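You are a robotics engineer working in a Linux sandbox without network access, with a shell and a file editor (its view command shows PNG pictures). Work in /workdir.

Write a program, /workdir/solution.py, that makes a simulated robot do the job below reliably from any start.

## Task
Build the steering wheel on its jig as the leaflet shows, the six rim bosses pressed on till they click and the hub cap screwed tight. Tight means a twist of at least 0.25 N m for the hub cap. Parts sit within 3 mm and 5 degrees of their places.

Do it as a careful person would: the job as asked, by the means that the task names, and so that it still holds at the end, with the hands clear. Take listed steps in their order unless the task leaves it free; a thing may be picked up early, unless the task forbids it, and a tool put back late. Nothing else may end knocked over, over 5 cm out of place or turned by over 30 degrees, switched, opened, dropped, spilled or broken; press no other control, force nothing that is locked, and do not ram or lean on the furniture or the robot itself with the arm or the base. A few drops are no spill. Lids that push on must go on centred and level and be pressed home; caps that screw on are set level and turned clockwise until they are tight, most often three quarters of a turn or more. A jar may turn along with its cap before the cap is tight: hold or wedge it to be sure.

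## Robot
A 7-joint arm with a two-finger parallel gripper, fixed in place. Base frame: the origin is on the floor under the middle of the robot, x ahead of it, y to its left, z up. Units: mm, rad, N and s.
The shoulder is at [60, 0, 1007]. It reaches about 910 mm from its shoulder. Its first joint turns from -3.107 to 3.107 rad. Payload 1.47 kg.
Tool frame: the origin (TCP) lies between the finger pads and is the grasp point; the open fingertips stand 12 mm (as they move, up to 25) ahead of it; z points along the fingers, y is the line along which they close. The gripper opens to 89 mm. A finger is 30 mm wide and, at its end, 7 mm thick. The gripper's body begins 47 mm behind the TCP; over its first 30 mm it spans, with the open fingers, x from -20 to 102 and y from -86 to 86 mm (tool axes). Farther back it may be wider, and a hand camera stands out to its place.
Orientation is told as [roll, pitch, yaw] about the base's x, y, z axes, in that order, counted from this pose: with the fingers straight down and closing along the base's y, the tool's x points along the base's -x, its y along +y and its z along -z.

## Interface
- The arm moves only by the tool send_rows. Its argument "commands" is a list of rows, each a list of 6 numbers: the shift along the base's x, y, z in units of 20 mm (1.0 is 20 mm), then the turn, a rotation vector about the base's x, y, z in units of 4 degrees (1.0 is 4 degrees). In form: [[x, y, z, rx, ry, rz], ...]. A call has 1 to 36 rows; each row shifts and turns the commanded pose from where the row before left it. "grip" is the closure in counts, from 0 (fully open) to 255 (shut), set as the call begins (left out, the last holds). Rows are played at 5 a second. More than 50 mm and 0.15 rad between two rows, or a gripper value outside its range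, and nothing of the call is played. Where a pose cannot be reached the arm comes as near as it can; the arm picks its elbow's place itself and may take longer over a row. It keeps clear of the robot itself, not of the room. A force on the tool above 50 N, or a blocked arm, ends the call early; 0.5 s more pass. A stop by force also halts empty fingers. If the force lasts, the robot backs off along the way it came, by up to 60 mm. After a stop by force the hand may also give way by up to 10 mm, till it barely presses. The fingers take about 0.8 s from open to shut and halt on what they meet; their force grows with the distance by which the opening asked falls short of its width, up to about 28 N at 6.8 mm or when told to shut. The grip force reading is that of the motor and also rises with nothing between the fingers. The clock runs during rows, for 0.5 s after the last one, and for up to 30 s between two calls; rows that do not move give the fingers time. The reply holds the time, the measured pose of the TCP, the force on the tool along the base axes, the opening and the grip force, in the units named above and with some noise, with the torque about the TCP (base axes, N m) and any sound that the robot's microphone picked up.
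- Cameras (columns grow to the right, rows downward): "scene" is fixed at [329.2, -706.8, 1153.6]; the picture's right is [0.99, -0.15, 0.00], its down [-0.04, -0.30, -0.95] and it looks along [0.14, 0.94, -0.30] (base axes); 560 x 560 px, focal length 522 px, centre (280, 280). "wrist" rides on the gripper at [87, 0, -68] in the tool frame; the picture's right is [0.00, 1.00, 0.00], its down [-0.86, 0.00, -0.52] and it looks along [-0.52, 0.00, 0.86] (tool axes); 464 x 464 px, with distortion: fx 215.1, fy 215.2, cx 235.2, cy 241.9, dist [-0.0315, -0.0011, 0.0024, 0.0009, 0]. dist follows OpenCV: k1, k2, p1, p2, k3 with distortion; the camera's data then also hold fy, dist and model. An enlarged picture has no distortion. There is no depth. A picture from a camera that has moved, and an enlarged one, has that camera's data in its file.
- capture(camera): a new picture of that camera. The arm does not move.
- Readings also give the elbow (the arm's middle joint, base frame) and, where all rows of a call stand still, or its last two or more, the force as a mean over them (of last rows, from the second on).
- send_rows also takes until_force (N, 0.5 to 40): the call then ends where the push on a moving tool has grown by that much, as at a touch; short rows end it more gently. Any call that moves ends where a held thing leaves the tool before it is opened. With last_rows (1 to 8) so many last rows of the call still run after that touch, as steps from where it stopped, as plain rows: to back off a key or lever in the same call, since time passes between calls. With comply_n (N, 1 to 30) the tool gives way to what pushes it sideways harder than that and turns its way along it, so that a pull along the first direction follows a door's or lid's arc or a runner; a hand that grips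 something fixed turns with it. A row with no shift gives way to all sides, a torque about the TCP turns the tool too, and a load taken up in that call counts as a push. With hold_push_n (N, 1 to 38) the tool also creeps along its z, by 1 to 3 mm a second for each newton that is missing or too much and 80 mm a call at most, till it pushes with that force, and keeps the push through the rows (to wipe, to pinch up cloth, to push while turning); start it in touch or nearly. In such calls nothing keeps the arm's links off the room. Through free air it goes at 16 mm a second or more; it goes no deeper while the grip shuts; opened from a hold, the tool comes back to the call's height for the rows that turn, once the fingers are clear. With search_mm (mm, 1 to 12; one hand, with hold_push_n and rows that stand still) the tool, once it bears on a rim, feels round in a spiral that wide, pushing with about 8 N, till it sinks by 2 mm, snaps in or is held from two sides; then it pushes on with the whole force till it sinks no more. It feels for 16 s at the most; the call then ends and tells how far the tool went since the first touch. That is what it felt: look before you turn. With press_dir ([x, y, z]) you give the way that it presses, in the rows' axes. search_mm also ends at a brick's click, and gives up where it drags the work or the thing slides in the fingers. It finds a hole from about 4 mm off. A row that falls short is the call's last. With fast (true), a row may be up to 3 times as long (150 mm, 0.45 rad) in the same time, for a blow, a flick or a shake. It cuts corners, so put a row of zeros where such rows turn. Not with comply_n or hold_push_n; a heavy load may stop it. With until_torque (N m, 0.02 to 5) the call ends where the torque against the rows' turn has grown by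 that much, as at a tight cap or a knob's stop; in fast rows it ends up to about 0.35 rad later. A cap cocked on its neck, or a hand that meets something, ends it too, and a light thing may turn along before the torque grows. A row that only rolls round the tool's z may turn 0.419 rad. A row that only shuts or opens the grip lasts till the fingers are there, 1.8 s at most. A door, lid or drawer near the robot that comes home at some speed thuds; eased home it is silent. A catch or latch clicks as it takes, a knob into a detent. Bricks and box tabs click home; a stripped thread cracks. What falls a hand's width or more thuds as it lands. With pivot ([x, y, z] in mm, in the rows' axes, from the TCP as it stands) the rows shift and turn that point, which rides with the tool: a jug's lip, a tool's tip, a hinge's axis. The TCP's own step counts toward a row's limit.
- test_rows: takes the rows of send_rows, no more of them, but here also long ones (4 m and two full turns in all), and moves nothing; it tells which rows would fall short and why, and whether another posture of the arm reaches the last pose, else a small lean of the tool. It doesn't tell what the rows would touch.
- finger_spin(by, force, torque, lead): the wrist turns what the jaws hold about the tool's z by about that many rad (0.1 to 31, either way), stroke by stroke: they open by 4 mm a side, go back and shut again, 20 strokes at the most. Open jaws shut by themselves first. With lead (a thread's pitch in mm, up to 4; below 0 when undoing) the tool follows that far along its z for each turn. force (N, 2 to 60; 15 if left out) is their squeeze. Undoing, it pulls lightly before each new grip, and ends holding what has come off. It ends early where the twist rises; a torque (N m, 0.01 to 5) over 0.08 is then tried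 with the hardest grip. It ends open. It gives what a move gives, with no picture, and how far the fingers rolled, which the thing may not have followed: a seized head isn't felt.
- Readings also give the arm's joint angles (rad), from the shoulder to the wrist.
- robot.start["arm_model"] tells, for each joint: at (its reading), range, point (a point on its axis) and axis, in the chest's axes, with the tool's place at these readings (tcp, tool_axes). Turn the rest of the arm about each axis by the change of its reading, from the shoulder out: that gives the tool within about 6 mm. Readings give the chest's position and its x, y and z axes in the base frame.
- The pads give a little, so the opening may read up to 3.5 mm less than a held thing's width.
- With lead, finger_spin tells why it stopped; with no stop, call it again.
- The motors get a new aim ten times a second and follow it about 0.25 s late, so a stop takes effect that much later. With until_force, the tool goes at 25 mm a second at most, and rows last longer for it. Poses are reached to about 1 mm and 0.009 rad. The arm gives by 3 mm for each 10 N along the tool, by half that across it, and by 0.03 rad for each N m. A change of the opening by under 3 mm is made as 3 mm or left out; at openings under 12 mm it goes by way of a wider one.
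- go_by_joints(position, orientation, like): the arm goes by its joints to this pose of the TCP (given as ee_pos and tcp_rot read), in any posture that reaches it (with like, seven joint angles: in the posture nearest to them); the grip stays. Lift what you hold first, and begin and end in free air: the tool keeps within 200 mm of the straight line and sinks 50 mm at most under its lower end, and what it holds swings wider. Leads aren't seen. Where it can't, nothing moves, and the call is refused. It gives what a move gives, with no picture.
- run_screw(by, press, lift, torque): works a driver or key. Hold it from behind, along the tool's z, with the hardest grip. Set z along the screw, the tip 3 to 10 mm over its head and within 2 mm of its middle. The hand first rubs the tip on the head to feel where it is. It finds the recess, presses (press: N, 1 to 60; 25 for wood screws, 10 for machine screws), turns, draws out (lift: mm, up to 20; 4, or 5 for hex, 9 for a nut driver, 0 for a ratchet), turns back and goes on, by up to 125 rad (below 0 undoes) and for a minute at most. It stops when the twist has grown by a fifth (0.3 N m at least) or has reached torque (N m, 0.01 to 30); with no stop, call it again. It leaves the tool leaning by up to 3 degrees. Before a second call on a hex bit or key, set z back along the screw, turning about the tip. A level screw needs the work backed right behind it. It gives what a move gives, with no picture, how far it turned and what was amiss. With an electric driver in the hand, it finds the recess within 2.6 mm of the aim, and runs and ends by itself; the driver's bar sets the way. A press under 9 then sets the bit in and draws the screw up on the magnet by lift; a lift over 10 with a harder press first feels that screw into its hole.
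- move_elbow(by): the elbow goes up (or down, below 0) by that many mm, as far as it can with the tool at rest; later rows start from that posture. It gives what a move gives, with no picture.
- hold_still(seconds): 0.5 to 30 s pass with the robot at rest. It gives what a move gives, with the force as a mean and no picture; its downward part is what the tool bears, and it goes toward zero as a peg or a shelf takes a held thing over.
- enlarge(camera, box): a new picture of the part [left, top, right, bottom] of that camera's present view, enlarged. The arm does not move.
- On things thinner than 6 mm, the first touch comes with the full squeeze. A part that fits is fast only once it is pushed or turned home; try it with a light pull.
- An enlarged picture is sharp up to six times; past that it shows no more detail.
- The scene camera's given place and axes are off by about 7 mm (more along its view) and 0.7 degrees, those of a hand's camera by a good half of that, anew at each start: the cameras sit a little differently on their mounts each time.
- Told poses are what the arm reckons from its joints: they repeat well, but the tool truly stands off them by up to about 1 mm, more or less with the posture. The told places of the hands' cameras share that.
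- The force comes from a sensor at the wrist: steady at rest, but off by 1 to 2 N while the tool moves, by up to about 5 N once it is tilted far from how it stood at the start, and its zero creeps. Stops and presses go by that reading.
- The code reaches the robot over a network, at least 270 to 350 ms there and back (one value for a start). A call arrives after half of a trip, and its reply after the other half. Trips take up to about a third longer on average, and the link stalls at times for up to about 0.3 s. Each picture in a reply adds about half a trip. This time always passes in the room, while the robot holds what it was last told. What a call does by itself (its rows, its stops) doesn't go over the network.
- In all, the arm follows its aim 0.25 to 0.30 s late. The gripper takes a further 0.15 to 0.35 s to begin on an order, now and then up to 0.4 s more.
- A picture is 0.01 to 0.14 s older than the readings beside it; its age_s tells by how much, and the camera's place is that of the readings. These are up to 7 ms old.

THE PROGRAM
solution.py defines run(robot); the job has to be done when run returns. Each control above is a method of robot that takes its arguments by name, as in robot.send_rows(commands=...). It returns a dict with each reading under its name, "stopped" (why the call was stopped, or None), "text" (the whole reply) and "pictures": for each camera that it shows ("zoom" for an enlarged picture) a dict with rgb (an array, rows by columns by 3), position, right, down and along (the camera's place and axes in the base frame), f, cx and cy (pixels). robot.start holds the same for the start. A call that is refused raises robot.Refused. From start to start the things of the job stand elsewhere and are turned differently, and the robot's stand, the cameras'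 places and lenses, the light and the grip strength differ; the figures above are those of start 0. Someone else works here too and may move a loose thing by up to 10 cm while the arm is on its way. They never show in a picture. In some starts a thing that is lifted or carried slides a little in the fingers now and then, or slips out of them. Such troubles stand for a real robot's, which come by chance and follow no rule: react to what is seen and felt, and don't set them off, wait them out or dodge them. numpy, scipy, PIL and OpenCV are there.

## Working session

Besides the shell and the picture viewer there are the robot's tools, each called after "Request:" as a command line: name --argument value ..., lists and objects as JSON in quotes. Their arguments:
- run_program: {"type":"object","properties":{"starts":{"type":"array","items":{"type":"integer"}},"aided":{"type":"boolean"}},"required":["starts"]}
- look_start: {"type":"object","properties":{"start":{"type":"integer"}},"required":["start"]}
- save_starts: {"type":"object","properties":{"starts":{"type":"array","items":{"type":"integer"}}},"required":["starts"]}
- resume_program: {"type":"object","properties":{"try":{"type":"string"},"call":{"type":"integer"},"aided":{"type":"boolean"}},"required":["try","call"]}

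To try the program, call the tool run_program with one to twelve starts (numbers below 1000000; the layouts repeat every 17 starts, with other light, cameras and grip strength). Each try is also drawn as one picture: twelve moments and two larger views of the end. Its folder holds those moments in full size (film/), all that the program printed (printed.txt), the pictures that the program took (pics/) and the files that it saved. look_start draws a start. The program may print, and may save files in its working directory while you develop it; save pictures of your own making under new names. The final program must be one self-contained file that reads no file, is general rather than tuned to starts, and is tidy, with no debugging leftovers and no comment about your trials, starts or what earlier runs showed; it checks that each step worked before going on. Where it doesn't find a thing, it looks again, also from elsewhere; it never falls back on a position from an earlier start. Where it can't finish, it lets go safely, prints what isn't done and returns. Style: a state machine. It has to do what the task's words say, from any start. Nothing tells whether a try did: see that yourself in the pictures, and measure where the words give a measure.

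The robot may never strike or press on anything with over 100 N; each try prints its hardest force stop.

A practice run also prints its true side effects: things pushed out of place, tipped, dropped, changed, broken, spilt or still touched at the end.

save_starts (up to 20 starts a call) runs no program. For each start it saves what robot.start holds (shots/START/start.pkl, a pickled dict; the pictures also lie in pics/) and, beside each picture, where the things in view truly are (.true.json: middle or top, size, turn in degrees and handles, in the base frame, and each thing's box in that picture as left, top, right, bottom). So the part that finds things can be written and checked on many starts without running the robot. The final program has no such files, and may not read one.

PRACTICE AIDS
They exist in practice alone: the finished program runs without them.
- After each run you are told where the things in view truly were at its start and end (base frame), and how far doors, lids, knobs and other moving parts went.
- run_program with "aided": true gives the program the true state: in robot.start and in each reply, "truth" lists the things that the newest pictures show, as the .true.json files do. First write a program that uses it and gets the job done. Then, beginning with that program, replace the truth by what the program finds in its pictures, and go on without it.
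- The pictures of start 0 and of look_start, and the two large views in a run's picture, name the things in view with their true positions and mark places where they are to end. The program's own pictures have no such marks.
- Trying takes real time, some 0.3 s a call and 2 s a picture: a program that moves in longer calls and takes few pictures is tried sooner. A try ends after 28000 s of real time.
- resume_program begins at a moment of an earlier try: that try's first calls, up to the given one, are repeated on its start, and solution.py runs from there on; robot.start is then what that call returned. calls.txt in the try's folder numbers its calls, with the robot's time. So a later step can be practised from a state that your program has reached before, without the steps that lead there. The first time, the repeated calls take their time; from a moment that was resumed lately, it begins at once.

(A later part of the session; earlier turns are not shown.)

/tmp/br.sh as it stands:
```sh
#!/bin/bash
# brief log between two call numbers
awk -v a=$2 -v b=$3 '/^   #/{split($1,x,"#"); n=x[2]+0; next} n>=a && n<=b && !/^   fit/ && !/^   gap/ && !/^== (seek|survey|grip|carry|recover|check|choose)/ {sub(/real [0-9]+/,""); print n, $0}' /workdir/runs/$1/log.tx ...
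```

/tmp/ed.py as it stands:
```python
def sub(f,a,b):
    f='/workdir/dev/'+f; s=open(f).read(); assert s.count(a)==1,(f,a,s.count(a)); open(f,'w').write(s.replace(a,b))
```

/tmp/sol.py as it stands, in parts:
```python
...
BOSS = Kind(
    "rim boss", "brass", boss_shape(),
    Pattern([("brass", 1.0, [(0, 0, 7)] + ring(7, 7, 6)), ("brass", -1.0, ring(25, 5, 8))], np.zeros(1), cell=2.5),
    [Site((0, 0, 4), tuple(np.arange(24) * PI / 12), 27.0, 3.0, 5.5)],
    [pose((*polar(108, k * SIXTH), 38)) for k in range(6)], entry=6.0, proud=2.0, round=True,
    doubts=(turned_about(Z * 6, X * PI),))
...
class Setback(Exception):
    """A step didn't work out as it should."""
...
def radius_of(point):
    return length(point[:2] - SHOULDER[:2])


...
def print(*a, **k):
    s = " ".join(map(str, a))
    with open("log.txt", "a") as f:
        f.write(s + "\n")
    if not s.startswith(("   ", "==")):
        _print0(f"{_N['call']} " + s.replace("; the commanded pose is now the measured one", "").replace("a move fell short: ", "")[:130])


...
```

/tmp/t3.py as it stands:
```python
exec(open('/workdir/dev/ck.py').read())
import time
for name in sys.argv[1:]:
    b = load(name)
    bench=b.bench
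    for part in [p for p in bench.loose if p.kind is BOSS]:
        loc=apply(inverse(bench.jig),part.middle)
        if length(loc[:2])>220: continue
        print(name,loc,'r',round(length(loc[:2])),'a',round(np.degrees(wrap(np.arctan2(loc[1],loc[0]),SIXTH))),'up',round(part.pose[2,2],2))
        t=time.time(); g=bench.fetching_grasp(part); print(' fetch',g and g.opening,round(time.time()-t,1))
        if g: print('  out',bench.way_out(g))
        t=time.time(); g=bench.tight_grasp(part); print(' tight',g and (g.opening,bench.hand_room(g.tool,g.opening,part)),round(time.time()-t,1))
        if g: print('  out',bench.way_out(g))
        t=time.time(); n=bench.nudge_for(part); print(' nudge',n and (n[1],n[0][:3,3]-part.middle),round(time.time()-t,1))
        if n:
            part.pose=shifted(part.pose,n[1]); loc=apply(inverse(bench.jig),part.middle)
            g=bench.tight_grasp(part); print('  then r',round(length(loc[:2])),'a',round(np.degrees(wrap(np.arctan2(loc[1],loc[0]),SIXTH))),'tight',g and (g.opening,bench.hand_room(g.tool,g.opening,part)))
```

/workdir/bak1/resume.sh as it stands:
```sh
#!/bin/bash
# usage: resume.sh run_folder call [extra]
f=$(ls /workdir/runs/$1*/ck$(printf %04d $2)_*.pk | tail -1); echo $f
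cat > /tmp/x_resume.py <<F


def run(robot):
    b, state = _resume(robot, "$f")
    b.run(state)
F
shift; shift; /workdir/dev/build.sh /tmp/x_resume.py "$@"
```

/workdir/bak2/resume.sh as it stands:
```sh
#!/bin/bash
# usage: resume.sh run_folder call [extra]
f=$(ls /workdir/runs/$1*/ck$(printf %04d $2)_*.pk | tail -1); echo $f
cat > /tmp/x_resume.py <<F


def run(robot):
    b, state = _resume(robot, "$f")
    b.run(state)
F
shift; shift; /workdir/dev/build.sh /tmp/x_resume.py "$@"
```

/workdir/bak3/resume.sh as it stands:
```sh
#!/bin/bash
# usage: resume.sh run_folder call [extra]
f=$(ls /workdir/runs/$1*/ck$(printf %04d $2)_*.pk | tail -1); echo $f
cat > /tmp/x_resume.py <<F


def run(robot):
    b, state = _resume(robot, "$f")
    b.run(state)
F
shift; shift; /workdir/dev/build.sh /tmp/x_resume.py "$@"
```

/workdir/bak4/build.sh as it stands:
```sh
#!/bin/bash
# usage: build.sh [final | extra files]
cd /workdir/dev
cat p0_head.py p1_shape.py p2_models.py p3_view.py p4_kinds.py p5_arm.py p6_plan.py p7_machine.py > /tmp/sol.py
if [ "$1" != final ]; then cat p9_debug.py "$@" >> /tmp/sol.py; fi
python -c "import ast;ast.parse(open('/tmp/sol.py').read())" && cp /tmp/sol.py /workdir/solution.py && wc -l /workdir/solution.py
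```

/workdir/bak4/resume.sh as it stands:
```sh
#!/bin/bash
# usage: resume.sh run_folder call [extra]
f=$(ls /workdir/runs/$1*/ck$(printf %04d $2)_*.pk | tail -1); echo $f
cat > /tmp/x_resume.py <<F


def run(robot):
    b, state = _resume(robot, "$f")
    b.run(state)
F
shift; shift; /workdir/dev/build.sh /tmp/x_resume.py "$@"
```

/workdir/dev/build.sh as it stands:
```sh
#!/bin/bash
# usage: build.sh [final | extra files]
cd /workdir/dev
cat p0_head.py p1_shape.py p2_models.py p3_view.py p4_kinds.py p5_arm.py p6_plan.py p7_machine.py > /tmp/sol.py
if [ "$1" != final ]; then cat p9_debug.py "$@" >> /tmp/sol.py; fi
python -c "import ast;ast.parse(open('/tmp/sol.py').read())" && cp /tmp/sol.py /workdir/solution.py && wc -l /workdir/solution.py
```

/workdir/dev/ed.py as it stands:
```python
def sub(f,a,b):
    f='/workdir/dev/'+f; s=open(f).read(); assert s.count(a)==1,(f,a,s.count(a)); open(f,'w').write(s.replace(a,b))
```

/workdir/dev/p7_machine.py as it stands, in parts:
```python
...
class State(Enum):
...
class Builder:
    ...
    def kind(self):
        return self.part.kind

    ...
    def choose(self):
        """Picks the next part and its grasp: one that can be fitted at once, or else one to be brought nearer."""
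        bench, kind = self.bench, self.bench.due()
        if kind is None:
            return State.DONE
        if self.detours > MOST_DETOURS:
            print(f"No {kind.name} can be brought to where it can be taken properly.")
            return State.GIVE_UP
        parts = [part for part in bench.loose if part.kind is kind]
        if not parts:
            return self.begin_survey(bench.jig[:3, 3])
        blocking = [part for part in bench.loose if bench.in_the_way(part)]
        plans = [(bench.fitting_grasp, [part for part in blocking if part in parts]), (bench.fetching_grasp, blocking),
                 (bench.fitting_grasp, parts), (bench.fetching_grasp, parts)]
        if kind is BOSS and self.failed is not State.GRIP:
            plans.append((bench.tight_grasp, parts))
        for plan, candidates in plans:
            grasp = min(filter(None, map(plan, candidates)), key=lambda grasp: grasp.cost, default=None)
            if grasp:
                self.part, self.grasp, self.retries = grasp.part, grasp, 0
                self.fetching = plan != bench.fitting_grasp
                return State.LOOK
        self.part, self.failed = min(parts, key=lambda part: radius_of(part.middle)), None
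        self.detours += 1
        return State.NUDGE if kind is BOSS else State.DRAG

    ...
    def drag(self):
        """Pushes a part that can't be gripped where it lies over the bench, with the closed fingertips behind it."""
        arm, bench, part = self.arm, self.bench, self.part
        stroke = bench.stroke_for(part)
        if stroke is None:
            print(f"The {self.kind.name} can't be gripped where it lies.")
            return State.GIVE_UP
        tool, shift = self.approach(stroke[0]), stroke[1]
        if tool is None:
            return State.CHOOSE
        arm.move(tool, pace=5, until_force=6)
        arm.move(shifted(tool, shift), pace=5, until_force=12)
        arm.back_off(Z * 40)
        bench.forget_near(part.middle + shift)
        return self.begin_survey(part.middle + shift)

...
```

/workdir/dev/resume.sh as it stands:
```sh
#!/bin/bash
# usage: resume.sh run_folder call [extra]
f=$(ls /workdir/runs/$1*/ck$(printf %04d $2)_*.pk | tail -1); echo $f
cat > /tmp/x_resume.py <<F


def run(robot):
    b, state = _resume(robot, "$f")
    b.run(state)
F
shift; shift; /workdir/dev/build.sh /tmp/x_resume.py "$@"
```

```bash
cd /workdir/dev; /tmp/br.sh 037_start104 440 900 100 | grep -v "== insert\|== look\|== press" | tail -22; ls ../runs/037_start104/ck* | tail -6; /tmp/br.sh 037_start107 440 2000 100 | grep -v "== insert\|== look\|== press" | tail -22;  ls ../runs/037_start107/ck* | tail -4
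```

```text
444 DROP rim boss rjig 26
445 CARRY: dropped
453 SEEK  boss 0.94 up -1.0 z 18 rjig 70
461 SEEK  boss 0.87 up 1.0 z 43 rjig 128
499 DROP rim boss rjig 108
500 CARRY: dropped
565 DROP rim boss rjig 108
566 CARRY: dropped
575 SEEK  boss 0.97 up -1.0 z 18 rjig 81
581 SEEK  boss 0.92 up -1.0 z 18 rjig 70
592 DROP rim boss rjig 108
593 CARRY: dropped
602 SEEK  boss 0.97 up -1.0 z 18 rjig 82
608 SEEK  boss 0.96 up -1.0 z 18 rjig 71
648 == park  
698 == park  
716 SEEK  boss 0.86 up 0.0 z 13 rjig 229
754 == park  
788 == nudge  
802 == park  
853 == park  
../runs/037_start104/ck1023_grip.pk
../runs/037_start104/ck1028_carry.pk
../runs/037_start104/ck1030_insert.pk
../runs/037_start104/ck1037_check.pk
../runs/037_start104/ck1039_press.pk
../runs/037_start104/ck1047_choose.pk
554 SEEK  boss 0.91 up -0.9 z 21 rjig 81
562 == park  
599 == nudge  
603 NUDGE: the top of the rim boss wasn't felt
612 SEEK  boss 0.85 up -1.0 z 18 rjig 81
618 SEEK  boss 0.98 up -1.0 z 18 rjig 66
626 SEEK  boss 0.91 up -1.0 z 19 rjig 80
626 == nudge  
631 NUDGE: the top of the rim boss wasn't felt
640 SEEK  boss 0.88 up -1.0 z 18 rjig 82
646 SEEK  boss 0.99 up -1.0 z 18 rjig 66
658 SEEK  boss 0.97 up -1.0 z 18 rjig 80
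658 == nudge  
665 == nudge  
672 == nudge  
672 == drag  
672 The rim boss can't be gripped where it lies.
672 == give_up  
674 spoke: done
674 rim segment: done
674 rim boss: NOT DONE, 4 of 6 not fitted
674 hub cap: NOT DONE, 1 of 1 not fitted
../runs/037_start107/ck0631_recover.pk
../runs/037_start107/ck0659_choose.pk
../runs/037_start107/ck0666_choose.pk
../runs/037_start107/ck0673_choose.pk
```

```bash
cd /workdir/dev; ./resume.sh 037_start104 1047; python /tmp/t3.py 037_start107/ck0659_choose.pk 037_start107/ck0673_choose.pk
```

```text
/workdir/runs/037_start104/ck1047_choose.pk
2151 /workdir/solution.py
037_start107/ck0659_choose.pk [ 100.17 -121.1     6.  ] r 157 a 10 up -1.0
 fetch None 1.7
 tight (31, np.float64(3.022485022875543)) 3.0
  out [array([0., 0., 8.]), array([ 0.,  0., 32.])]
 nudge (array([15.97, -0.62,  0.  ]), array([ 0.19, -0.06, 30.23])) 8.9
  then r 171 a 13 tight (31, np.float64(6.957905877884727))
037_start107/ck0659_choose.pk [ 7.37 81.37 17.96] r 82 a 25 up -1.0
 fetch None 3.0
 tight None 2.5
 nudge (array([ 14.99, -13.71,   0.  ]), array([-7.24, -5.12, 30.37])) 14.9
  then r 67 a 14 tight None
037_start107/ck0659_choose.pk [ 62.29 -21.57  17.67] r 66 a -19 up -1.0
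 fetch None 3.0
 tight None 4.5
 nudge (array([  6.47, -14.67,   0.  ]), array([-0.44, -5.39, 30.28])) 14.4
  then r 75 a 30 tight (31, np.float64(1.3038193729485528))
037_start107/ck0659_choose.pk [-18.77  78.02  17.73] r 80 a -16 up -1.0
 fetch None 2.9
 tight None 3.8
 nudge (array([ 7.6 , -6.01,  0.  ]), array([ 5.06, -4.06, 30.33])) 14.9
  then r 71 a -19 tight None
037_start107/ck0673_choose.pk [ 100.17 -121.1     6.  ] r 157 a 10 up -1.0
 fetch None 1.5
 tight (31, np.float64(3.022485022875543)) 2.9
  out [array([0., 0., 8.]), array([ 0.,  0., 32.])]
 nudge (array([15.97, -0.62,  0.  ]), array([ 0.19, -0.06, 30.23])) 8.5
  then r 171 a 13 tight (31, np.float64(6.957905877884727))
037_start107/ck0673_choose.pk [ 7.37 81.37 17.96] r 82 a 25 up -1.0
 fetch None 3.1
 tight None 3.1
 nudge (array([ 12.65, -14.32,   0.  ]), array([-4.96, -4.57, 30.37])) 14.6
  then r 66 a 16 tight None
037_start107/ck0673_choose.pk [ 62.29 -21.57  17.67] r 66 a -19 up -1.0
 fetch None 2.9
 tight None 4.4
 nudge (array([  6.47, -14.67,   0.  ]), array([-0.44, -5.39, 30.28])) 14.0
  then r 75 a 30 tight (31, np.float64(1.3038193729485528))
037_start107/ck0673_choose.pk [-21.42  77.73  17.73] r 81 a -15 up -1.0
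 fetch None 3.0
 tight None 4.4
 nudge (array([ 9.12, -8.15,  0.  ]), array([ 7.6 , -2.52, 30.33])) 15.5
  then r 69 a -18 tight None
```

Request:
resume_program --try "037_start104" --call 1047

```text
start 104: the program ran to its end; ended at 2426 s after 67 calls; force stops 0; side effects: none; picture: runs/043_start104/film.png
truly, at the start (base frame, mm): wheel spoke middle [581.0, 521.0, 753.0], turned 18.0 degrees; wheel spoke middle [360.0, 355.0, 753.0], turned -167.0 degrees; wheel spoke middle [341.0, 529.0, 753.0], turned 124.0 degrees; wheel spoke middle [562.0, 220.0, 753.0], turned -154.0 degrees; wheel spoke middle [545.0, 325.0, 753.0], turned 178.0 degrees; wheel spoke middle [624.0, 427.0, 753.0], turned 178.0 degrees; rim segment middle [340.0, -177.0, 750.0], turned -174.0 degrees; rim segment middle [326.0, -509.0, 750.0], turned 17.0 degrees; rim segment middle [621.0, -139.0, 750.0], turned 112.0 degrees; rim segment middle [614.0, -229.0, 750.0], turned -98.0 degrees; rim segment middle [675.0, -445.0, 750.0], turned 164.0 degrees; rim segment middle [465.0, -419.0, 750.0], turned -153.0 degrees; rim boss middle [336.0, -294.0, 746.0], turned 29.0 degrees; rim boss middle [284.0, -205.0, 746.0], turned 11.0 degrees; rim boss middle [637.0, -350.0, 746.0], turned -33.0 degrees; rim boss middle [462.0, -279.0, 746.0], turned -108.0 degrees
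truly, at the end (base frame, mm): wheel spoke middle [522.0, -47.0, 771.0], turned -30.0 degrees; wheel spoke middle [357.0, -48.0, 771.0], turned -150.0 degrees; wheel spoke middle [523.0, 48.0, 771.0], turned 30.0 degrees; wheel spoke middle [357.0, 48.0, 771.0], turned 150.0 degrees; wheel spoke middle [440.0, -95.0, 771.0], turned -90.0 degrees; wheel spoke middle [440.0, 96.0, 771.0], turned 90.0 degrees; rim segment middle [336.0, 0.0, 768.0], turned 180.0 degrees; rim segment middle [388.0, 90.0, 768.0], turned 120.0 degrees; rim segment middle [492.0, 90.0, 768.0], turned 61.0 degrees; rim segment middle [388.0, -89.0, 768.0], turned -119.0 degrees; rim segment middle [543.0, 1.0, 768.0], turned 0.0 degrees; rim segment middle [492.0, -89.0, 768.0], turned -60.0 degrees; rim boss middle [440.0, 108.0, 784.0], turned 142.0 degrees; rim boss middle [440.0, -107.0, 784.0], turned 86.0 degrees; rim boss middle [534.0, 54.0, 784.0], turned -2.0 degrees; rim boss middle [346.0, -54.0, 784.0], turned -89.0 degrees
1055 SEEK  boss 0.84 up 1.0 z 44 rjig 32
1114 spoke: done
1114 rim segment: done
1114 rim boss: done
1114 hub cap: done
```

```bash
cd /workdir/dev; python - <<'E'
from ed import sub
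sub('p7_machine.py','''        plans = [(bench.fitting_grasp, [part for part in blocking if part in parts]), (bench.fetching_grasp, blocking),
                 (bench.fitting_grasp, parts), (bench.fetching_grasp, parts)]
        if kind is BOSS and self.failed is not State.GRIP:
            plans.append((bench.tight_grasp, parts))
''','''        urgent = [part for part in blocking if part in parts]
        plans = [(bench.fitting_grasp, urgent), (bench.fetching_grasp, blocking)]
        if kind is BOSS and urgent:
            parts = urgent
        else:
            plans += [(bench.fitting_grasp, parts), (bench.fetching_grasp, parts)]
        if kind is BOSS and self.failed is not State.GRIP:
            plans.append((bench.tight_grasp, parts))
''')
sub('p7_machine.py','''        self.part, self.failed = min(parts, key=lambda part: radius_of(part.middle)), None
''','''        self.part, self.failed = parts[self.detours % len(parts)], None
''')
sub('p7_machine.py','''            print(f"The {self.kind.name} can't be gripped where it lies.")
            return State.GIVE_UP
''','''            raise Setback(f"the {self.kind.name} can be neither gripped nor pushed where it lies")
''')
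sub('p7_machine.py','''        """Picks the next part and its grasp: one that can be fitted at once, or else one to be brought nearer."""''','''        """Picks the next part and its grasp: what lies in the way first, then one that can be fitted at once."""''')
E
./build.sh
```

```text
2149 /workdir/solution.py
```

Request:
run_program --starts '[121,122,123,124,125,126,127,128,129,130]'

```text
start 121: the program ran to its end; ended at 160 s after 122 calls; force stops 0; side effects: none; picture: runs/044_start121/film.png
truly, at the start (base frame, mm): wheel spoke middle [581.0, 521.0, 753.0], turned 18.0 degrees; wheel spoke middle [360.0, 355.0, 753.0], turned -167.0 degrees; wheel spoke middle [341.0, 529.0, 753.0], turned 124.0 degrees; wheel spoke middle [562.0, 220.0, 753.0], turned -154.0 degrees; wheel spoke middle [545.0, 325.0, 753.0], turned 178.0 degrees; wheel spoke middle [624.0, 427.0, 753.0], turned 178.0 degrees; rim segment middle [340.0, -177.0, 750.0], turned -174.0 degrees; rim segment middle [326.0, -509.0, 750.0], turned 17.0 degrees; rim segment middle [621.0, -139.0, 750.0], turned 112.0 degrees; rim segment middle [614.0, -229.0, 750.0], turned -98.0 degrees; rim segment middle [675.0, -445.0, 750.0], turned 164.0 degrees; rim segment middle [465.0, -419.0, 750.0], turned -153.0 degrees; rim boss middle [336.0, -294.0, 746.0], turned 29.0 degrees; rim boss middle [284.0, -205.0, 746.0], turned 11.0 degrees; rim boss middle [637.0, -350.0, 746.0], turned -33.0 degrees; rim boss middle [462.0, -279.0, 746.0], turned -108.0 degrees
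truly, at the end (base frame, mm): wheel spoke middle [678.0, 541.0, 753.0], turned 16.0 degrees; wheel spoke middle [360.0, 355.0, 753.0], turned -167.0 degrees; wheel spoke middle [341.0, 529.0, 753.0], turned 124.0 degrees; wheel spoke middle [562.0, 220.0, 753.0], turned -154.0 degrees; wheel spoke middle [545.0, 325.0, 753.0], turned 178.0 degrees; wheel spoke middle [624.0, 427.0, 753.0], turned 178.0 degrees; rim segment middle [340.0, -177.0, 750.0], turned -174.0 degrees; rim segment middle [326.0, -509.0, 750.0], turned 17.0 degrees; rim segment middle [621.0, -139.0, 750.0], turned 112.0 degrees; rim segment middle [614.0, -229.0, 750.0], turned -98.0 degrees; rim segment middle [675.0, -445.0, 750.0], turned 164.0 degrees; rim segment middle [465.0, -419.0, 750.0], turned -153.0 degrees; rim boss middle [336.0, -294.0, 746.0], turned 29.0 degrees; rim boss middle [284.0, -205.0, 746.0], turned 11.0 degrees; rim boss middle [637.0, -350.0, 746.0], turned -33.0 degrees; rim boss middle [462.0, -279.0, 746.0], turned -108.0 degrees
ee way for the hand
71 SURVEY: there is no free way for the hand
72 SURVEY: there is no free way for the hand
73 SURVEY: there is no free way for the hand
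74 SURVEY: there is no free way for the hand
75 SURVEY: there is no free way for the hand
76 SURVEY: there is no free way for the hand
77 SURVEY: there is no free way for the hand
78 SURVEY: there is no free way for the hand
79 LOOK: there is no free way for the hand
80 SURVEY: there is no free way for the hand
81 SURVEY: there is no free way for the hand
82 SURVEY: there is no free way for the hand
83 SURVEY: there is no free way for the hand
84 SURVEY: there is no free way for the hand
85 SURVEY: there is no free way for the hand
86 SURVEY: there is no free way for the hand
87 SURVEY: there is no free way for the hand
88 SURVEY: there is no free way for the hand
89 SURVEY: there is no free way for the hand
90 SURVEY: there is no free way for the hand
91 SURVEY: there is no free way for the hand
92 SURVEY: there is no free way for the hand
93 SURVEY: there is no free way for the hand
94 SURVEY: there is no free way for the hand
95 SURVEY: there is no free way for the hand
96 SURVEY: there is no free way for the hand
97 LOOK: there is no free way for the hand
98 SURVEY: there is no free way for the hand
99 SURVEY: there is no free way for the hand
100 SURVEY: there is no free way for the hand
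101 SURVEY: there is no free way for the hand
102 SURVEY: there is no free way for the hand
103 SURVEY: there is no free way for the hand
104 SURVEY: there is no free way for the hand
105 SURVEY: there is no free way for the hand
106 SURVEY: there is no free way for the hand
107 SURVEY: there is no free way for the hand
108 SURVEY: there is no free way for the hand
109 SURVEY: there is no free way for the hand
110 SURVEY: there is no free way for the hand
111 SURVEY: there is no free way for the hand
112 SURVEY: there is no free way for the hand
113 SURVEY: there is no free way for the hand
114 SURVEY: there is no free way for the hand
115 SURVEY: there is no free way for the hand
116 SURVEY: there is no free way for the hand
117 SURVEY: there is no free way for the hand
118 SURVEY: there is no free way for the hand
119 SURVEY: there is no free way for the hand
120 SURVEY: there is no free way for the hand
121 SURVEY: there is no free way for the hand
122 spoke: NOT DONE, 6 of 6 not fitted
122 rim segment: NOT DONE, 6 of 6 not fitted
122 rim boss: NOT DONE, 6 of 6 not fitted
122 hub cap: NOT DONE, 1 of 1 not fitted

start 122: the program ran to its end; ended at 1052 s after 536 calls; force stops 0; side effects: none; picture: runs/044_start122/film.png
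truly, at the start (base frame, mm): wheel spoke middle [128.0, 438.0, 753.0], turned -137.0 degrees; wheel spoke middle [61.0, 536.0, 753.0], turned -110.0 degrees; wheel spoke middle [-9.0, 624.0, 753.0], turned 36.0 degrees; wheel spoke middle [239.0, 427.0, 753.0], turned 32.0 degrees; wheel spoke middle [298.0, 640.0, 753.0], turned -136.0 degrees; wheel spoke middle [198.0, 763.0, 753.0], turned 160.0 degrees; rim segment middle [387.0, 110.0, 750.0], turned 0.0 degrees; rim segment middle [510.0, 72.0, 750.0], turned 110.0 degrees; rim segment middle [556.0, -16.0, 750.0], turned -30.0 degrees; rim segment middle [619.0, 353.0, 750.0], turned 147.0 degrees; rim segment middle [769.0, -76.0, 750.0], turned -34.0 degrees; rim segment middle [719.0, 135.0, 750.0], turned -34.0 degrees; rim boss middle [596.0, -95.0, 746.0], turned 21.0 degrees; rim boss middle [833.0, 272.0, 746.0], turned -61.0 degrees; rim boss middle [667.0, 185.0, 746.0], turned 17.0 degrees; rim boss middle [749.0, 45.0, 746.0], turned 36.0 degrees
truly, at the end (base frame, mm): wheel spoke middle [314.0, 378.0, 771.0], turned 135.0 degrees; wheel spoke middle [289.0, 286.0, 771.0], turned -165.0 degrees; wheel spoke middle [406.0, 403.0, 771.0], turned 75.0 degrees; wheel spoke middle [474.0, 336.0, 771.0], turned 15.0 degrees; wheel spoke middle [357.0, 219.0, 771.0], turned -105.0 degrees; wheel spoke middle [449.0, 243.0, 771.0], turned -45.0 degrees; rim segment middle [308.0, 238.0, 768.0], turned -135.0 degrees; rim segment middle [282.0, 337.0, 768.0], turned 164.0 degrees; rim segment middle [482.0, 285.0, 768.0], turned -15.0 degrees; rim segment middle [355.0, 411.0, 768.0], turned 105.0 degrees; rim segment middle [455.0, 384.0, 768.0], turned 46.0 degrees; rim segment middle [408.0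, 211.0, 768.0], turned -74.0 degrees; rim boss middle [486.0, 339.0, 784.0], turned 81.0 degrees; rim boss middle [277.0, 283.0, 784.0], turned -14.0 degrees; rim boss middle [409.0, 415.0, 784.0], turned 45.0 degrees; rim boss middle [353.0, 206.0, 784.0], turned 66.0 degrees
59 LOOK: the spoke isn't where it was
122 LOOK: the spoke isn't where it was
408 GRIP: stopped in row 4: the held thing left the tool
536 spoke: done
536 rim segment: done
536 rim boss: done
536 hub cap: done

start 123: the program ran to its end; ended at 992 s after 526 calls; force stops 0; side effects: none; picture: runs/044_start123/film.png
truly, at the start (base frame, mm): wheel spoke middle [356.0, 347.0, 753.0], turned -156.0 degrees; wheel spoke middle [373.0, 498.0, 753.0], turned 172.0 degrees; wheel spoke middle [370.0, 624.0, 753.0], turned 162.0 degrees; wheel spoke middle [573.0, 407.0, 753.0], turned -173.0 degrees; wheel spoke middle [612.0, 492.0, 753.0], turned 180.0 degrees; wheel spoke middle [537.0, 636.0, 753.0], turned 49.0 degrees; rim segment middle [331.0, -396.0, 750.0], turned -16.0 degrees; rim segment middle [479.0, -193.0, 750.0], turned -71.0 degrees; rim segment middle [616.0, -150.0, 750.0], turned 131.0 degrees; rim segment middle [465.0, -56.0, 750.0], turned -55.0 degrees; rim segment middle [632.0, 50.0, 750.0], turned -159.0 degrees; rim segment middle [565.0, -300.0, 750.0], turned 83.0 degrees; rim boss middle [418.0, -300.0, 746.0], turned 7.0 degrees; rim boss middle [324.0, -270.0, 746.0], turned -5.0 degrees; rim boss middle [319.0, 12.0, 746.0], turned 103.0 degrees; rim boss middle [364.0, -45.0, 746.0], turned 40.0 degrees
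truly, at the end (base frame, mm): wheel spoke middle [357.0, 103.0, 771.0], turned -150.0 degrees; wheel spoke middle [522.0, 102.0, 771.0], turned -30.0 degrees; wheel spoke middle [522.0, 197.0, 771.0], turned 30.0 degrees; wheel spoke middle [358.0, 198.0, 771.0], turned 150.0 degrees; wheel spoke middle [440.0, 55.0, 771.0], turned -90.0 degrees; wheel spoke middle [440.0, 245.0, 771.0], turned 90.0 degrees; rim segment middle [491.0, 239.0, 768.0], turned 60.0 degrees; rim segment middle [388.0, 61.0, 768.0], turned -120.0 degrees; rim segment middle [337.0, 150.0, 768.0], turned 180.0 degrees; rim segment middle [491.0, 60.0, 768.0], turned -60.0 degrees; rim segment middle [543.0, 150.0, 768.0], turned 1.0 degrees; rim segment middle [388.0, 239.0, 768.0], turned 120.0 degrees; rim boss middle [440.0, 258.0, 784.0], turned 82.0 degrees; rim boss middle [346.0, 96.0, 784.0], turned 55.0 degrees; rim boss middle [533.0, 96.0, 784.0], turned 119.0 degrees; rim boss middle [347.0, 204.0, 784.0], turned 85.0 degrees
509 INSERT: the hub cap has slid in the hand
526 spoke: done
526 rim segment: done
526 rim boss: done
526 hub cap: done

start 124: the program ran to its end; ended at 1004 s after 541 calls; force stops 1, the hardest at 50 N; side effects: none; picture: runs/044_start124/film.png
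truly, at the start (base frame, mm): wheel spoke middle [186.0, 414.0, 753.0], turned -12.0 degrees; wheel spoke middle [44.0, 516.0, 753.0], turned -131.0 degrees; wheel spoke middle [-66.0, 641.0, 753.0], turned -100.0 degrees; wheel spoke middle [309.0, 605.0, 753.0], turned 40.0 degrees; wheel spoke middle [224.0, 630.0, 753.0], turned -137.0 degrees; wheel spoke middle [128.0, 725.0, 753.0], turned 105.0 degrees; rim segment middle [383.0, 80.0, 750.0], turned 17.0 degrees; rim segment middle [527.0, 9.0, 750.0], turned 83.0 degrees; rim segment middle [798.0, -11.0, 750.0], turned -157.0 degrees; rim segment middle [785.0, 273.0, 750.0], turned -37.0 degrees; rim segment middle [616.0, 356.0, 750.0], turned 34.0 degrees; rim segment middle [486.0, 153.0, 750.0], turned -111.0 degrees; rim boss middle [656.0, 144.0, 746.0], turned -99.0 degrees; rim boss middle [664.0, -10.0, 746.0], turned -30.0 degrees; rim boss middle [830.0, 144.0, 746.0], turned 158.0 degrees; rim boss middle [529.0, 210.0, 746.0], turned 124.0 degrees
truly, at the end (base frame, mm): wheel spoke middle [449.0, 243.0, 771.0], turned -45.0 degrees; wheel spoke middle [314.0, 378.0, 771.0], turned 135.0 degrees; wheel spoke middle [290.0, 287.0, 771.0], turned -165.0 degrees; wheel spoke middle [406.0, 403.0, 771.0], turned 75.0 degrees; wheel spoke middle [357.0, 219.0, 771.0], turned -105.0 degrees; wheel spoke middle [473.0, 335.0, 771.0], turned 15.0 degrees; rim segment middle [355.0, 411.0, 768.0], turned 104.0 degrees; rim segment middle [282.0, 338.0, 768.0], turned 165.0 degrees; rim segment middle [309.0, 238.0, 768.0], turned -136.0 degrees; rim segment middle [455.0, 384.0, 768.0], turned 45.0 degrees; rim segment middle [482.0, 284.0, 768.0], turned -15.0 degrees; rim segment middle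 [408.0, 211.0, 768.0], turned -75.0 degrees; rim boss middle [305.0, 387.0, 784.0], turned -53.0 degrees; rim boss middle [458.0, 234.0, 784.0], turned -3.0 degrees; rim boss middle [278.0, 283.0, 784.0], turned -179.0 degrees; rim boss middle [409.0, 415.0, 784.0], turned 139.0 degrees
78 GRIP: the spoke has been moved
466 GRIP: the fingers closed to 0 mm, which is not on the rim boss
541 spoke: done
541 rim segment: done
541 rim boss: done
541 hub cap: done

start 125: the program ran to its end; ended at 949 s after 510 calls; force stops 0; side effects: none; picture: runs/044_start125/film.png
truly, at the start (base frame, mm): wheel spoke middle [359.0, 253.0, 753.0], turned -179.0 degrees; wheel spoke middle [458.0, 530.0, 753.0], turned 4.0 degrees; wheel spoke middle [347.0, 393.0, 753.0], turned 58.0 degrees; wheel spoke middle [621.0, 247.0, 753.0], turned 172.0 degrees; wheel spoke middle [346.0, 181.0, 753.0], turned -176.0 degrees; wheel spoke middle [603.0, 400.0, 753.0], turned -39.0 degrees; rim segment middle [361.0, -194.0, 750.0], turned -128.0 degrees; rim segment middle [351.0, -334.0, 750.0], turned 150.0 degrees; rim segment middle [552.0, -520.0, 750.0], turned -29.0 degrees; rim segment middle [490.0, -209.0, 750.0], turned 78.0 degrees; rim segment middle [636.0, -18.0, 750.0], turned -5.0 degrees; rim segment middle [559.0, -377.0, 750.0], turned -98.0 degrees; rim boss middle [445.0, -390.0, 746.0], turned 80.0 degrees; rim boss middle [477.0, -306.0, 746.0], turned 154.0 degrees; rim boss middle [645.0, -225.0, 746.0], turned 31.0 degrees; rim boss middle [699.0, -515.0, 746.0], turned 0.0 degrees
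truly, at the end (base frame, mm): wheel spoke middle [440.0, -95.0, 771.0], turned -90.0 degrees; wheel spoke middle [523.0, 48.0, 771.0], turned 30.0 degrees; wheel spoke middle [522.0, -47.0, 771.0], turned -30.0 degrees; wheel spoke middle [357.0, -47.0, 771.0], turned -150.0 degrees; wheel spoke middle [357.0, 48.0, 771.0], turned 150.0 degrees; wheel spoke middle [440.0, 96.0, 771.0], turned 90.0 degrees; rim segment middle [388.0, -89.0, 768.0], turned -120.0 degrees; rim segment middle [337.0, 0.0, 768.0], turned 180.0 degrees; rim segment middle [543.0, 1.0, 768.0], turned -1.0 degrees; rim segment middle [389.0, 90.0, 768.0], turned 120.0 degrees; rim segment middle [492.0, 90.0, 768.0], turned 59.0 degrees; rim segment middle [492.0, -89.0, 768.0], turned -60.0 degrees; rim boss middle [440.0, -107.0, 784.0], turned 110.0 degrees; rim boss middle [346.0, 54.0, 784.0], turned -163.0 degrees; rim boss middle [346.0, -54.0, 784.0], turned 59.0 degrees; rim boss middle [534.0, 54.0, 784.0], turned 42.0 degrees
510 spoke: done
510 rim segment: done
510 rim boss: done
510 hub cap: done

start 126: the program ran to its end; ended at 1022 s after 554 calls; force stops 0; side effects: none; picture: runs/044_start126/film.png
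truly, at the start (base frame, mm): wheel spoke middle [601.0, 35.0, 753.0], turned -21.0 degrees; wheel spoke middle [376.0, 133.0, 753.0], turned 166.0 degrees; wheel spoke middle [410.0, 279.0, 753.0], turned -142.0 degrees; wheel spoke middle [576.0, 153.0, 753.0], turned -176.0 degrees; wheel spoke middle [619.0, 260.0, 753.0], turned -3.0 degrees; wheel spoke middle [476.0, 438.0, 753.0], turned 90.0 degrees; rim segment middle [333.0, -666.0, 750.0], turned 152.0 degrees; rim segment middle [303.0, -238.0, 750.0], turned -140.0 degrees; rim segment middle [356.0, -464.0, 750.0], turned -114.0 degrees; rim segment middle [345.0, -338.0, 750.0], turned -108.0 degrees; rim segment middle [753.0, -385.0, 750.0], turned 166.0 degrees; rim segment middle [651.0, -305.0, 750.0], turned -180.0 degrees; rim boss middle [471.0, -324.0, 746.0], turned 18.0 degrees; rim boss middle [562.0, -528.0, 746.0], turned -10.0 degrees; rim boss middle [493.0, -624.0, 746.0], turned 156.0 degrees; rim boss middle [533.0, -351.0, 746.0], turned -86.0 degrees
truly, at the end (base frame, mm): wheel spoke middle [522.0, -148.0, 771.0], turned -30.0 degrees; wheel spoke middle [440.0, -5.0, 771.0], turned 90.0 degrees; wheel spoke middle [357.0, -53.0, 771.0], turned 150.0 degrees; wheel spoke middle [357.0, -147.0, 771.0], turned -150.0 degrees; wheel spoke middle [522.0, -52.0, 771.0], turned 30.0 degrees; wheel spoke middle [440.0, -195.0, 771.0], turned -90.0 degrees; rim segment middle [337.0, -100.0, 768.0], turned -180.0 degrees; rim segment middle [388.0, -189.0, 768.0], turned -120.0 degrees; rim segment middle [388.0, -11.0, 768.0], turned 120.0 degrees; rim segment middle [492.0, -189.0, 768.0], turned -60.0 degrees; rim segment middle [543.0, -100.0, 768.0], turned 0.0 degrees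; rim segment middle [492.0, -10.0, 768.0], turned 60.0 degrees; rim boss middle [533.0, -154.0, 784.0], turned 48.0 degrees; rim boss middle [346.0, -46.0, 784.0], turned 111.0 degrees; rim boss middle [533.0, -46.0, 784.0], turned -144.0 degrees; rim boss middle [346.0, -154.0, 784.0], turned -87.0 degrees
201 GRIP: the rim segment has been moved
385 GRIP: stopped in row 4: the held thing left the tool
451 CARRY: stopped in row 6: the held thing left the tool
554 spoke: done
554 rim segment: done
554 rim boss: done
554 hub cap: done

start 127: the program ran to its end; ended at 995 s after 516 calls; force stops 0; side effects: none; picture: runs/044_start127/film.png
truly, at the start (base frame, mm): wheel spoke middle [168.0, 452.0, 753.0], turned -86.0 degrees; wheel spoke middle [44.0, 533.0, 753.0], turned -132.0 degrees; wheel spoke middle [-95.0, 618.0, 753.0], turned 138.0 degrees; wheel spoke middle [291.0, 653.0, 753.0], turned -141.0 degrees; wheel spoke middle [174.0, 662.0, 753.0], turned -133.0 degrees; wheel spoke middle [104.0, 760.0, 753.0], turned -109.0 degrees; rim segment middle [404.0, 154.0, 750.0], turned -50.0 degrees; rim segment middle [457.0, 77.0, 750.0], turned 105.0 degrees; rim segment middle [825.0, 174.0, 750.0], turned -24.0 degrees; rim segment middle [546.0, 278.0, 750.0], turned -158.0 degrees; rim segment middle [719.0, 300.0, 750.0], turned -12.0 degrees; rim segment middle [546.0, 129.0, 750.0], turned 46.0 degrees; rim boss middle [681.0, -37.0, 746.0], turned -101.0 degrees; rim boss middle [613.0, 186.0, 746.0], turned 90.0 degrees; rim boss middle [700.0, 109.0, 746.0], turned -27.0 degrees; rim boss middle [567.0, 446.0, 746.0], turned -71.0 degrees
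truly, at the end (base frame, mm): wheel spoke middle [322.0, 254.0, 771.0], turned -105.0 degrees; wheel spoke middle [438.0, 371.0, 771.0], turned 15.0 degrees; wheel spoke middle [371.0, 438.0, 771.0], turned 75.0 degrees; wheel spoke middle [414.0, 280.0, 771.0], turned -45.0 degrees; wheel spoke middle [254.0, 321.0, 771.0], turned -165.0 degrees; wheel spoke middle [279.0, 414.0, 771.0], turned 135.0 degrees; rim segment middle [373.0, 247.0, 768.0], turned -74.0 degrees; rim segment middle [246.0, 374.0, 768.0], turned 165.0 degrees; rim segment middle [273.0, 273.0, 768.0], turned -135.0 degrees; rim segment middle [446.0, 320.0, 768.0], turned -15.0 degrees; rim segment middle [419.0, 419.0, 768.0], turned 46.0 degrees; rim segment middle [320.0, 446.0, 768.0], turned 105.0 degrees; rim boss middle [451.0, 375.0, 784.0], turned -57.0 degrees; rim boss middle [318.0, 242.0, 784.0], turned 118.0 degrees; rim boss middle [374.0, 450.0, 784.0], turned 19.0 degrees; rim boss middle [423.0, 271.0, 784.0], turned -131.0 degrees
516 spoke: done
516 rim segment: done
516 rim boss: done
516 hub cap: done

start 128: the program ran to its end; ended at 1011 s after 538 calls; force stops 0; side effects: none; picture: runs/044_start128/film.png
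truly, at the start (base frame, mm): wheel spoke middle [148.0, 444.0, 753.0], turned -132.0 degrees; wheel spoke middle [70.0, 500.0, 753.0], turned -126.0 degrees; wheel spoke middle [-79.0, 618.0, 753.0], turned -166.0 degrees; wheel spoke middle [220.0, 410.0, 753.0], turned -131.0 degrees; wheel spoke middle [204.0, 633.0, 753.0], turned -150.0 degrees; wheel spoke middle [130.0, 744.0, 753.0], turned -100.0 degrees; rim segment middle [751.0, 280.0, 750.0], turned 105.0 degrees; rim segment middle [611.0, -35.0, 750.0], turned 126.0 degrees; rim segment middle [724.0, -107.0, 750.0], turned -76.0 degrees; rim segment middle [278.0, 164.0, 750.0], turned -156.0 degrees; rim segment middle [625.0, 199.0, 750.0], turned 41.0 degrees; rim segment middle [699.0, 135.0, 750.0], turned -52.0 degrees; rim boss middle [753.0, 36.0, 746.0], turned -131.0 degrees; rim boss middle [435.0, 127.0, 746.0], turned 178.0 degrees; rim boss middle [825.0, 178.0, 746.0], turned 64.0 degrees; rim boss middle [491.0, 108.0, 746.0], turned -98.0 degrees
truly, at the end (base frame, mm): wheel spoke middle [357.0, 219.0, 771.0], turned -105.0 degrees; wheel spoke middle [314.0, 378.0, 771.0], turned 135.0 degrees; wheel spoke middle [474.0, 336.0, 771.0], turned 15.0 degrees; wheel spoke middle [289.0, 286.0, 771.0], turned -165.0 degrees; wheel spoke middle [406.0, 402.0, 771.0], turned 75.0 degrees; wheel spoke middle [449.0, 243.0, 771.0], turned -45.0 degrees; rim segment middle [308.0, 238.0, 768.0], turned -134.0 degrees; rim segment middle [281.0, 337.0, 768.0], turned 164.0 degrees; rim segment middle [408.0, 211.0, 768.0], turned -75.0 degrees; rim segment middle [455.0, 384.0, 768.0], turned 45.0 degrees; rim segment middle [355.0, 411.0, 768.0], turned 105.0 degrees; rim segment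 middle [482.0, 284.0, 768.0], turned -16.0 degrees; rim boss middle [305.0, 387.0, 784.0], turned -71.0 degrees; rim boss middle [409.0, 415.0, 784.0], turned -151.0 degrees; rim boss middle [277.0, 283.0, 784.0], turned 110.0 degrees; rim boss middle [458.0, 234.0, 784.0], turned -83.0 degrees
61 GRIP: the spoke has been moved
538 spoke: done
538 rim segment: done
538 rim boss: done
538 hub cap: done

start 129: the program ran to its end; ended at 982 s after 529 calls; force stops 0; side effects: none; picture: runs/044_start129/film.png
truly, at the start (base frame, mm): wheel spoke middle [329.0, 333.0, 753.0], turned -111.0 degrees; wheel spoke middle [374.0, 472.0, 753.0], turned -167.0 degrees; wheel spoke middle [416.0, 665.0, 753.0], turned 83.0 degrees; wheel spoke middle [612.0, 412.0, 753.0], turned -173.0 degrees; wheel spoke middle [580.0, 500.0, 753.0], turned -179.0 degrees; wheel spoke middle [597.0, 609.0, 753.0], turned 160.0 degrees; rim segment middle [328.0, -40.0, 750.0], turned 4.0 degrees; rim segment middle [590.0, -201.0, 750.0], turned 163.0 degrees; rim segment middle [765.0, -193.0, 750.0], turned -161.0 degrees; rim segment middle [582.0, -85.0, 750.0], turned 116.0 degrees; rim segment middle [334.0, -224.0, 750.0], turned -121.0 degrees; rim segment middle [474.0, -366.0, 750.0], turned 138.0 degrees; rim boss middle [331.0, -342.0, 746.0], turned -25.0 degrees; rim boss middle [480.0, -142.0, 746.0], turned 42.0 degrees; rim boss middle [679.0, -126.0, 746.0], turned -7.0 degrees; rim boss middle [520.0, -230.0, 746.0], turned -118.0 degrees
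truly, at the end (base frame, mm): wheel spoke middle [357.0, 102.0, 771.0], turned -150.0 degrees; wheel spoke middle [523.0, 198.0, 771.0], turned 30.0 degrees; wheel spoke middle [522.0, 102.0, 771.0], turned -30.0 degrees; wheel spoke middle [358.0, 197.0, 771.0], turned 150.0 degrees; wheel spoke middle [440.0, 55.0, 771.0], turned -90.0 degrees; wheel spoke middle [440.0, 245.0, 771.0], turned 90.0 degrees; rim segment middle [492.0, 239.0, 768.0], turned 61.0 degrees; rim segment middle [388.0, 61.0, 768.0], turned -120.0 degrees; rim segment middle [544.0, 150.0, 768.0], turned -1.0 degrees; rim segment middle [388.0, 239.0, 768.0], turned 120.0 degrees; rim segment middle [492.0, 61.0, 768.0], turned -60.0 degrees; rim segment middle [337.0, 150.0, 768.0], turned 180.0 degrees; rim boss middle [440.0, 42.0, 784.0], turned 20.0 degrees; rim boss middle [440.0, 258.0, 784.0], turned 88.0 degrees; rim boss middle [534.0, 204.0, 784.0], turned 107.0 degrees; rim boss middle [533.0, 96.0, 784.0], turned -74.0 degrees
378 GRIP: stopped in row 4: the held thing left the tool
417 CARRY: stopped in row 8: the held thing left the tool
529 spoke: done
529 rim segment: done
529 rim boss: done
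529 hub cap: done

start 130: the program ran to its end; ended at 1026 s after 549 calls; force stops 0; side effects: none; picture: runs/044_start130/film.png
truly, at the start (base frame, mm): wheel spoke middle [114.0, 402.0, 753.0], turned -2.0 degrees; wheel spoke middle [35.0, 549.0, 753.0], turned -135.0 degrees; wheel spoke middle [-65.0, 681.0, 753.0], turned -29.0 degrees; wheel spoke middle [251.0, 619.0, 753.0], turned -135.0 degrees; wheel spoke middle [195.0, 679.0, 753.0], turned 47.0 degrees; wheel spoke middle [123.0, 780.0, 753.0], turned -152.0 degrees; rim segment middle [483.0, 230.0, 750.0], turned 137.0 degrees; rim segment middle [713.0, -62.0, 750.0], turned -58.0 degrees; rim segment middle [513.0, 53.0, 750.0], turned -51.0 degrees; rim segment middle [591.0, 327.0, 750.0], turned -54.0 degrees; rim segment middle [781.0, 42.0, 750.0], turned -157.0 degrees; rim segment middle [731.0, 322.0, 750.0], turned -83.0 degrees; rim boss middle [621.0, 9.0, 746.0], turned 3.0 degrees; rim boss middle [582.0, 115.0, 746.0], turned -71.0 degrees; rim boss middle [896.0, 181.0, 746.0], turned 50.0 degrees; rim boss middle [810.0, 282.0, 746.0], turned 54.0 degrees
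truly, at the end (base frame, mm): wheel spoke middle [438.0, 371.0, 771.0], turned 15.0 degrees; wheel spoke middle [255.0, 322.0, 771.0], turned -165.0 degrees; wheel spoke middle [414.0, 278.0, 771.0], turned -45.0 degrees; wheel spoke middle [321.0, 254.0, 771.0], turned -105.0 degrees; wheel spoke middle [371.0, 438.0, 771.0], turned 75.0 degrees; wheel spoke middle [279.0, 414.0, 771.0], turned 135.0 degrees; rim segment middle [247.0, 373.0, 768.0], turned 165.0 degrees; rim segment middle [320.0, 446.0, 768.0], turned 105.0 degrees; rim segment middle [446.0, 319.0, 768.0], turned -15.0 degrees; rim segment middle [373.0, 246.0, 768.0], turned -75.0 degrees; rim segment middle [419.0, 419.0, 768.0], turned 45.0 degrees; rim segment middle [273.0, 273.0, 768.0], turned -135.0 degrees; rim boss middle [242.0, 318.0, 784.0], turned 64.0 degrees; rim boss middle [451.0, 374.0, 784.0], turned -42.0 degrees; rim boss middle [423.0, 269.0, 784.0], turned 65.0 degrees; rim boss middle [374.0, 450.0, 784.0], turned 98.0 degrees
549 spoke: done
549 rim segment: done
549 rim boss: done
549 hub cap: done
```

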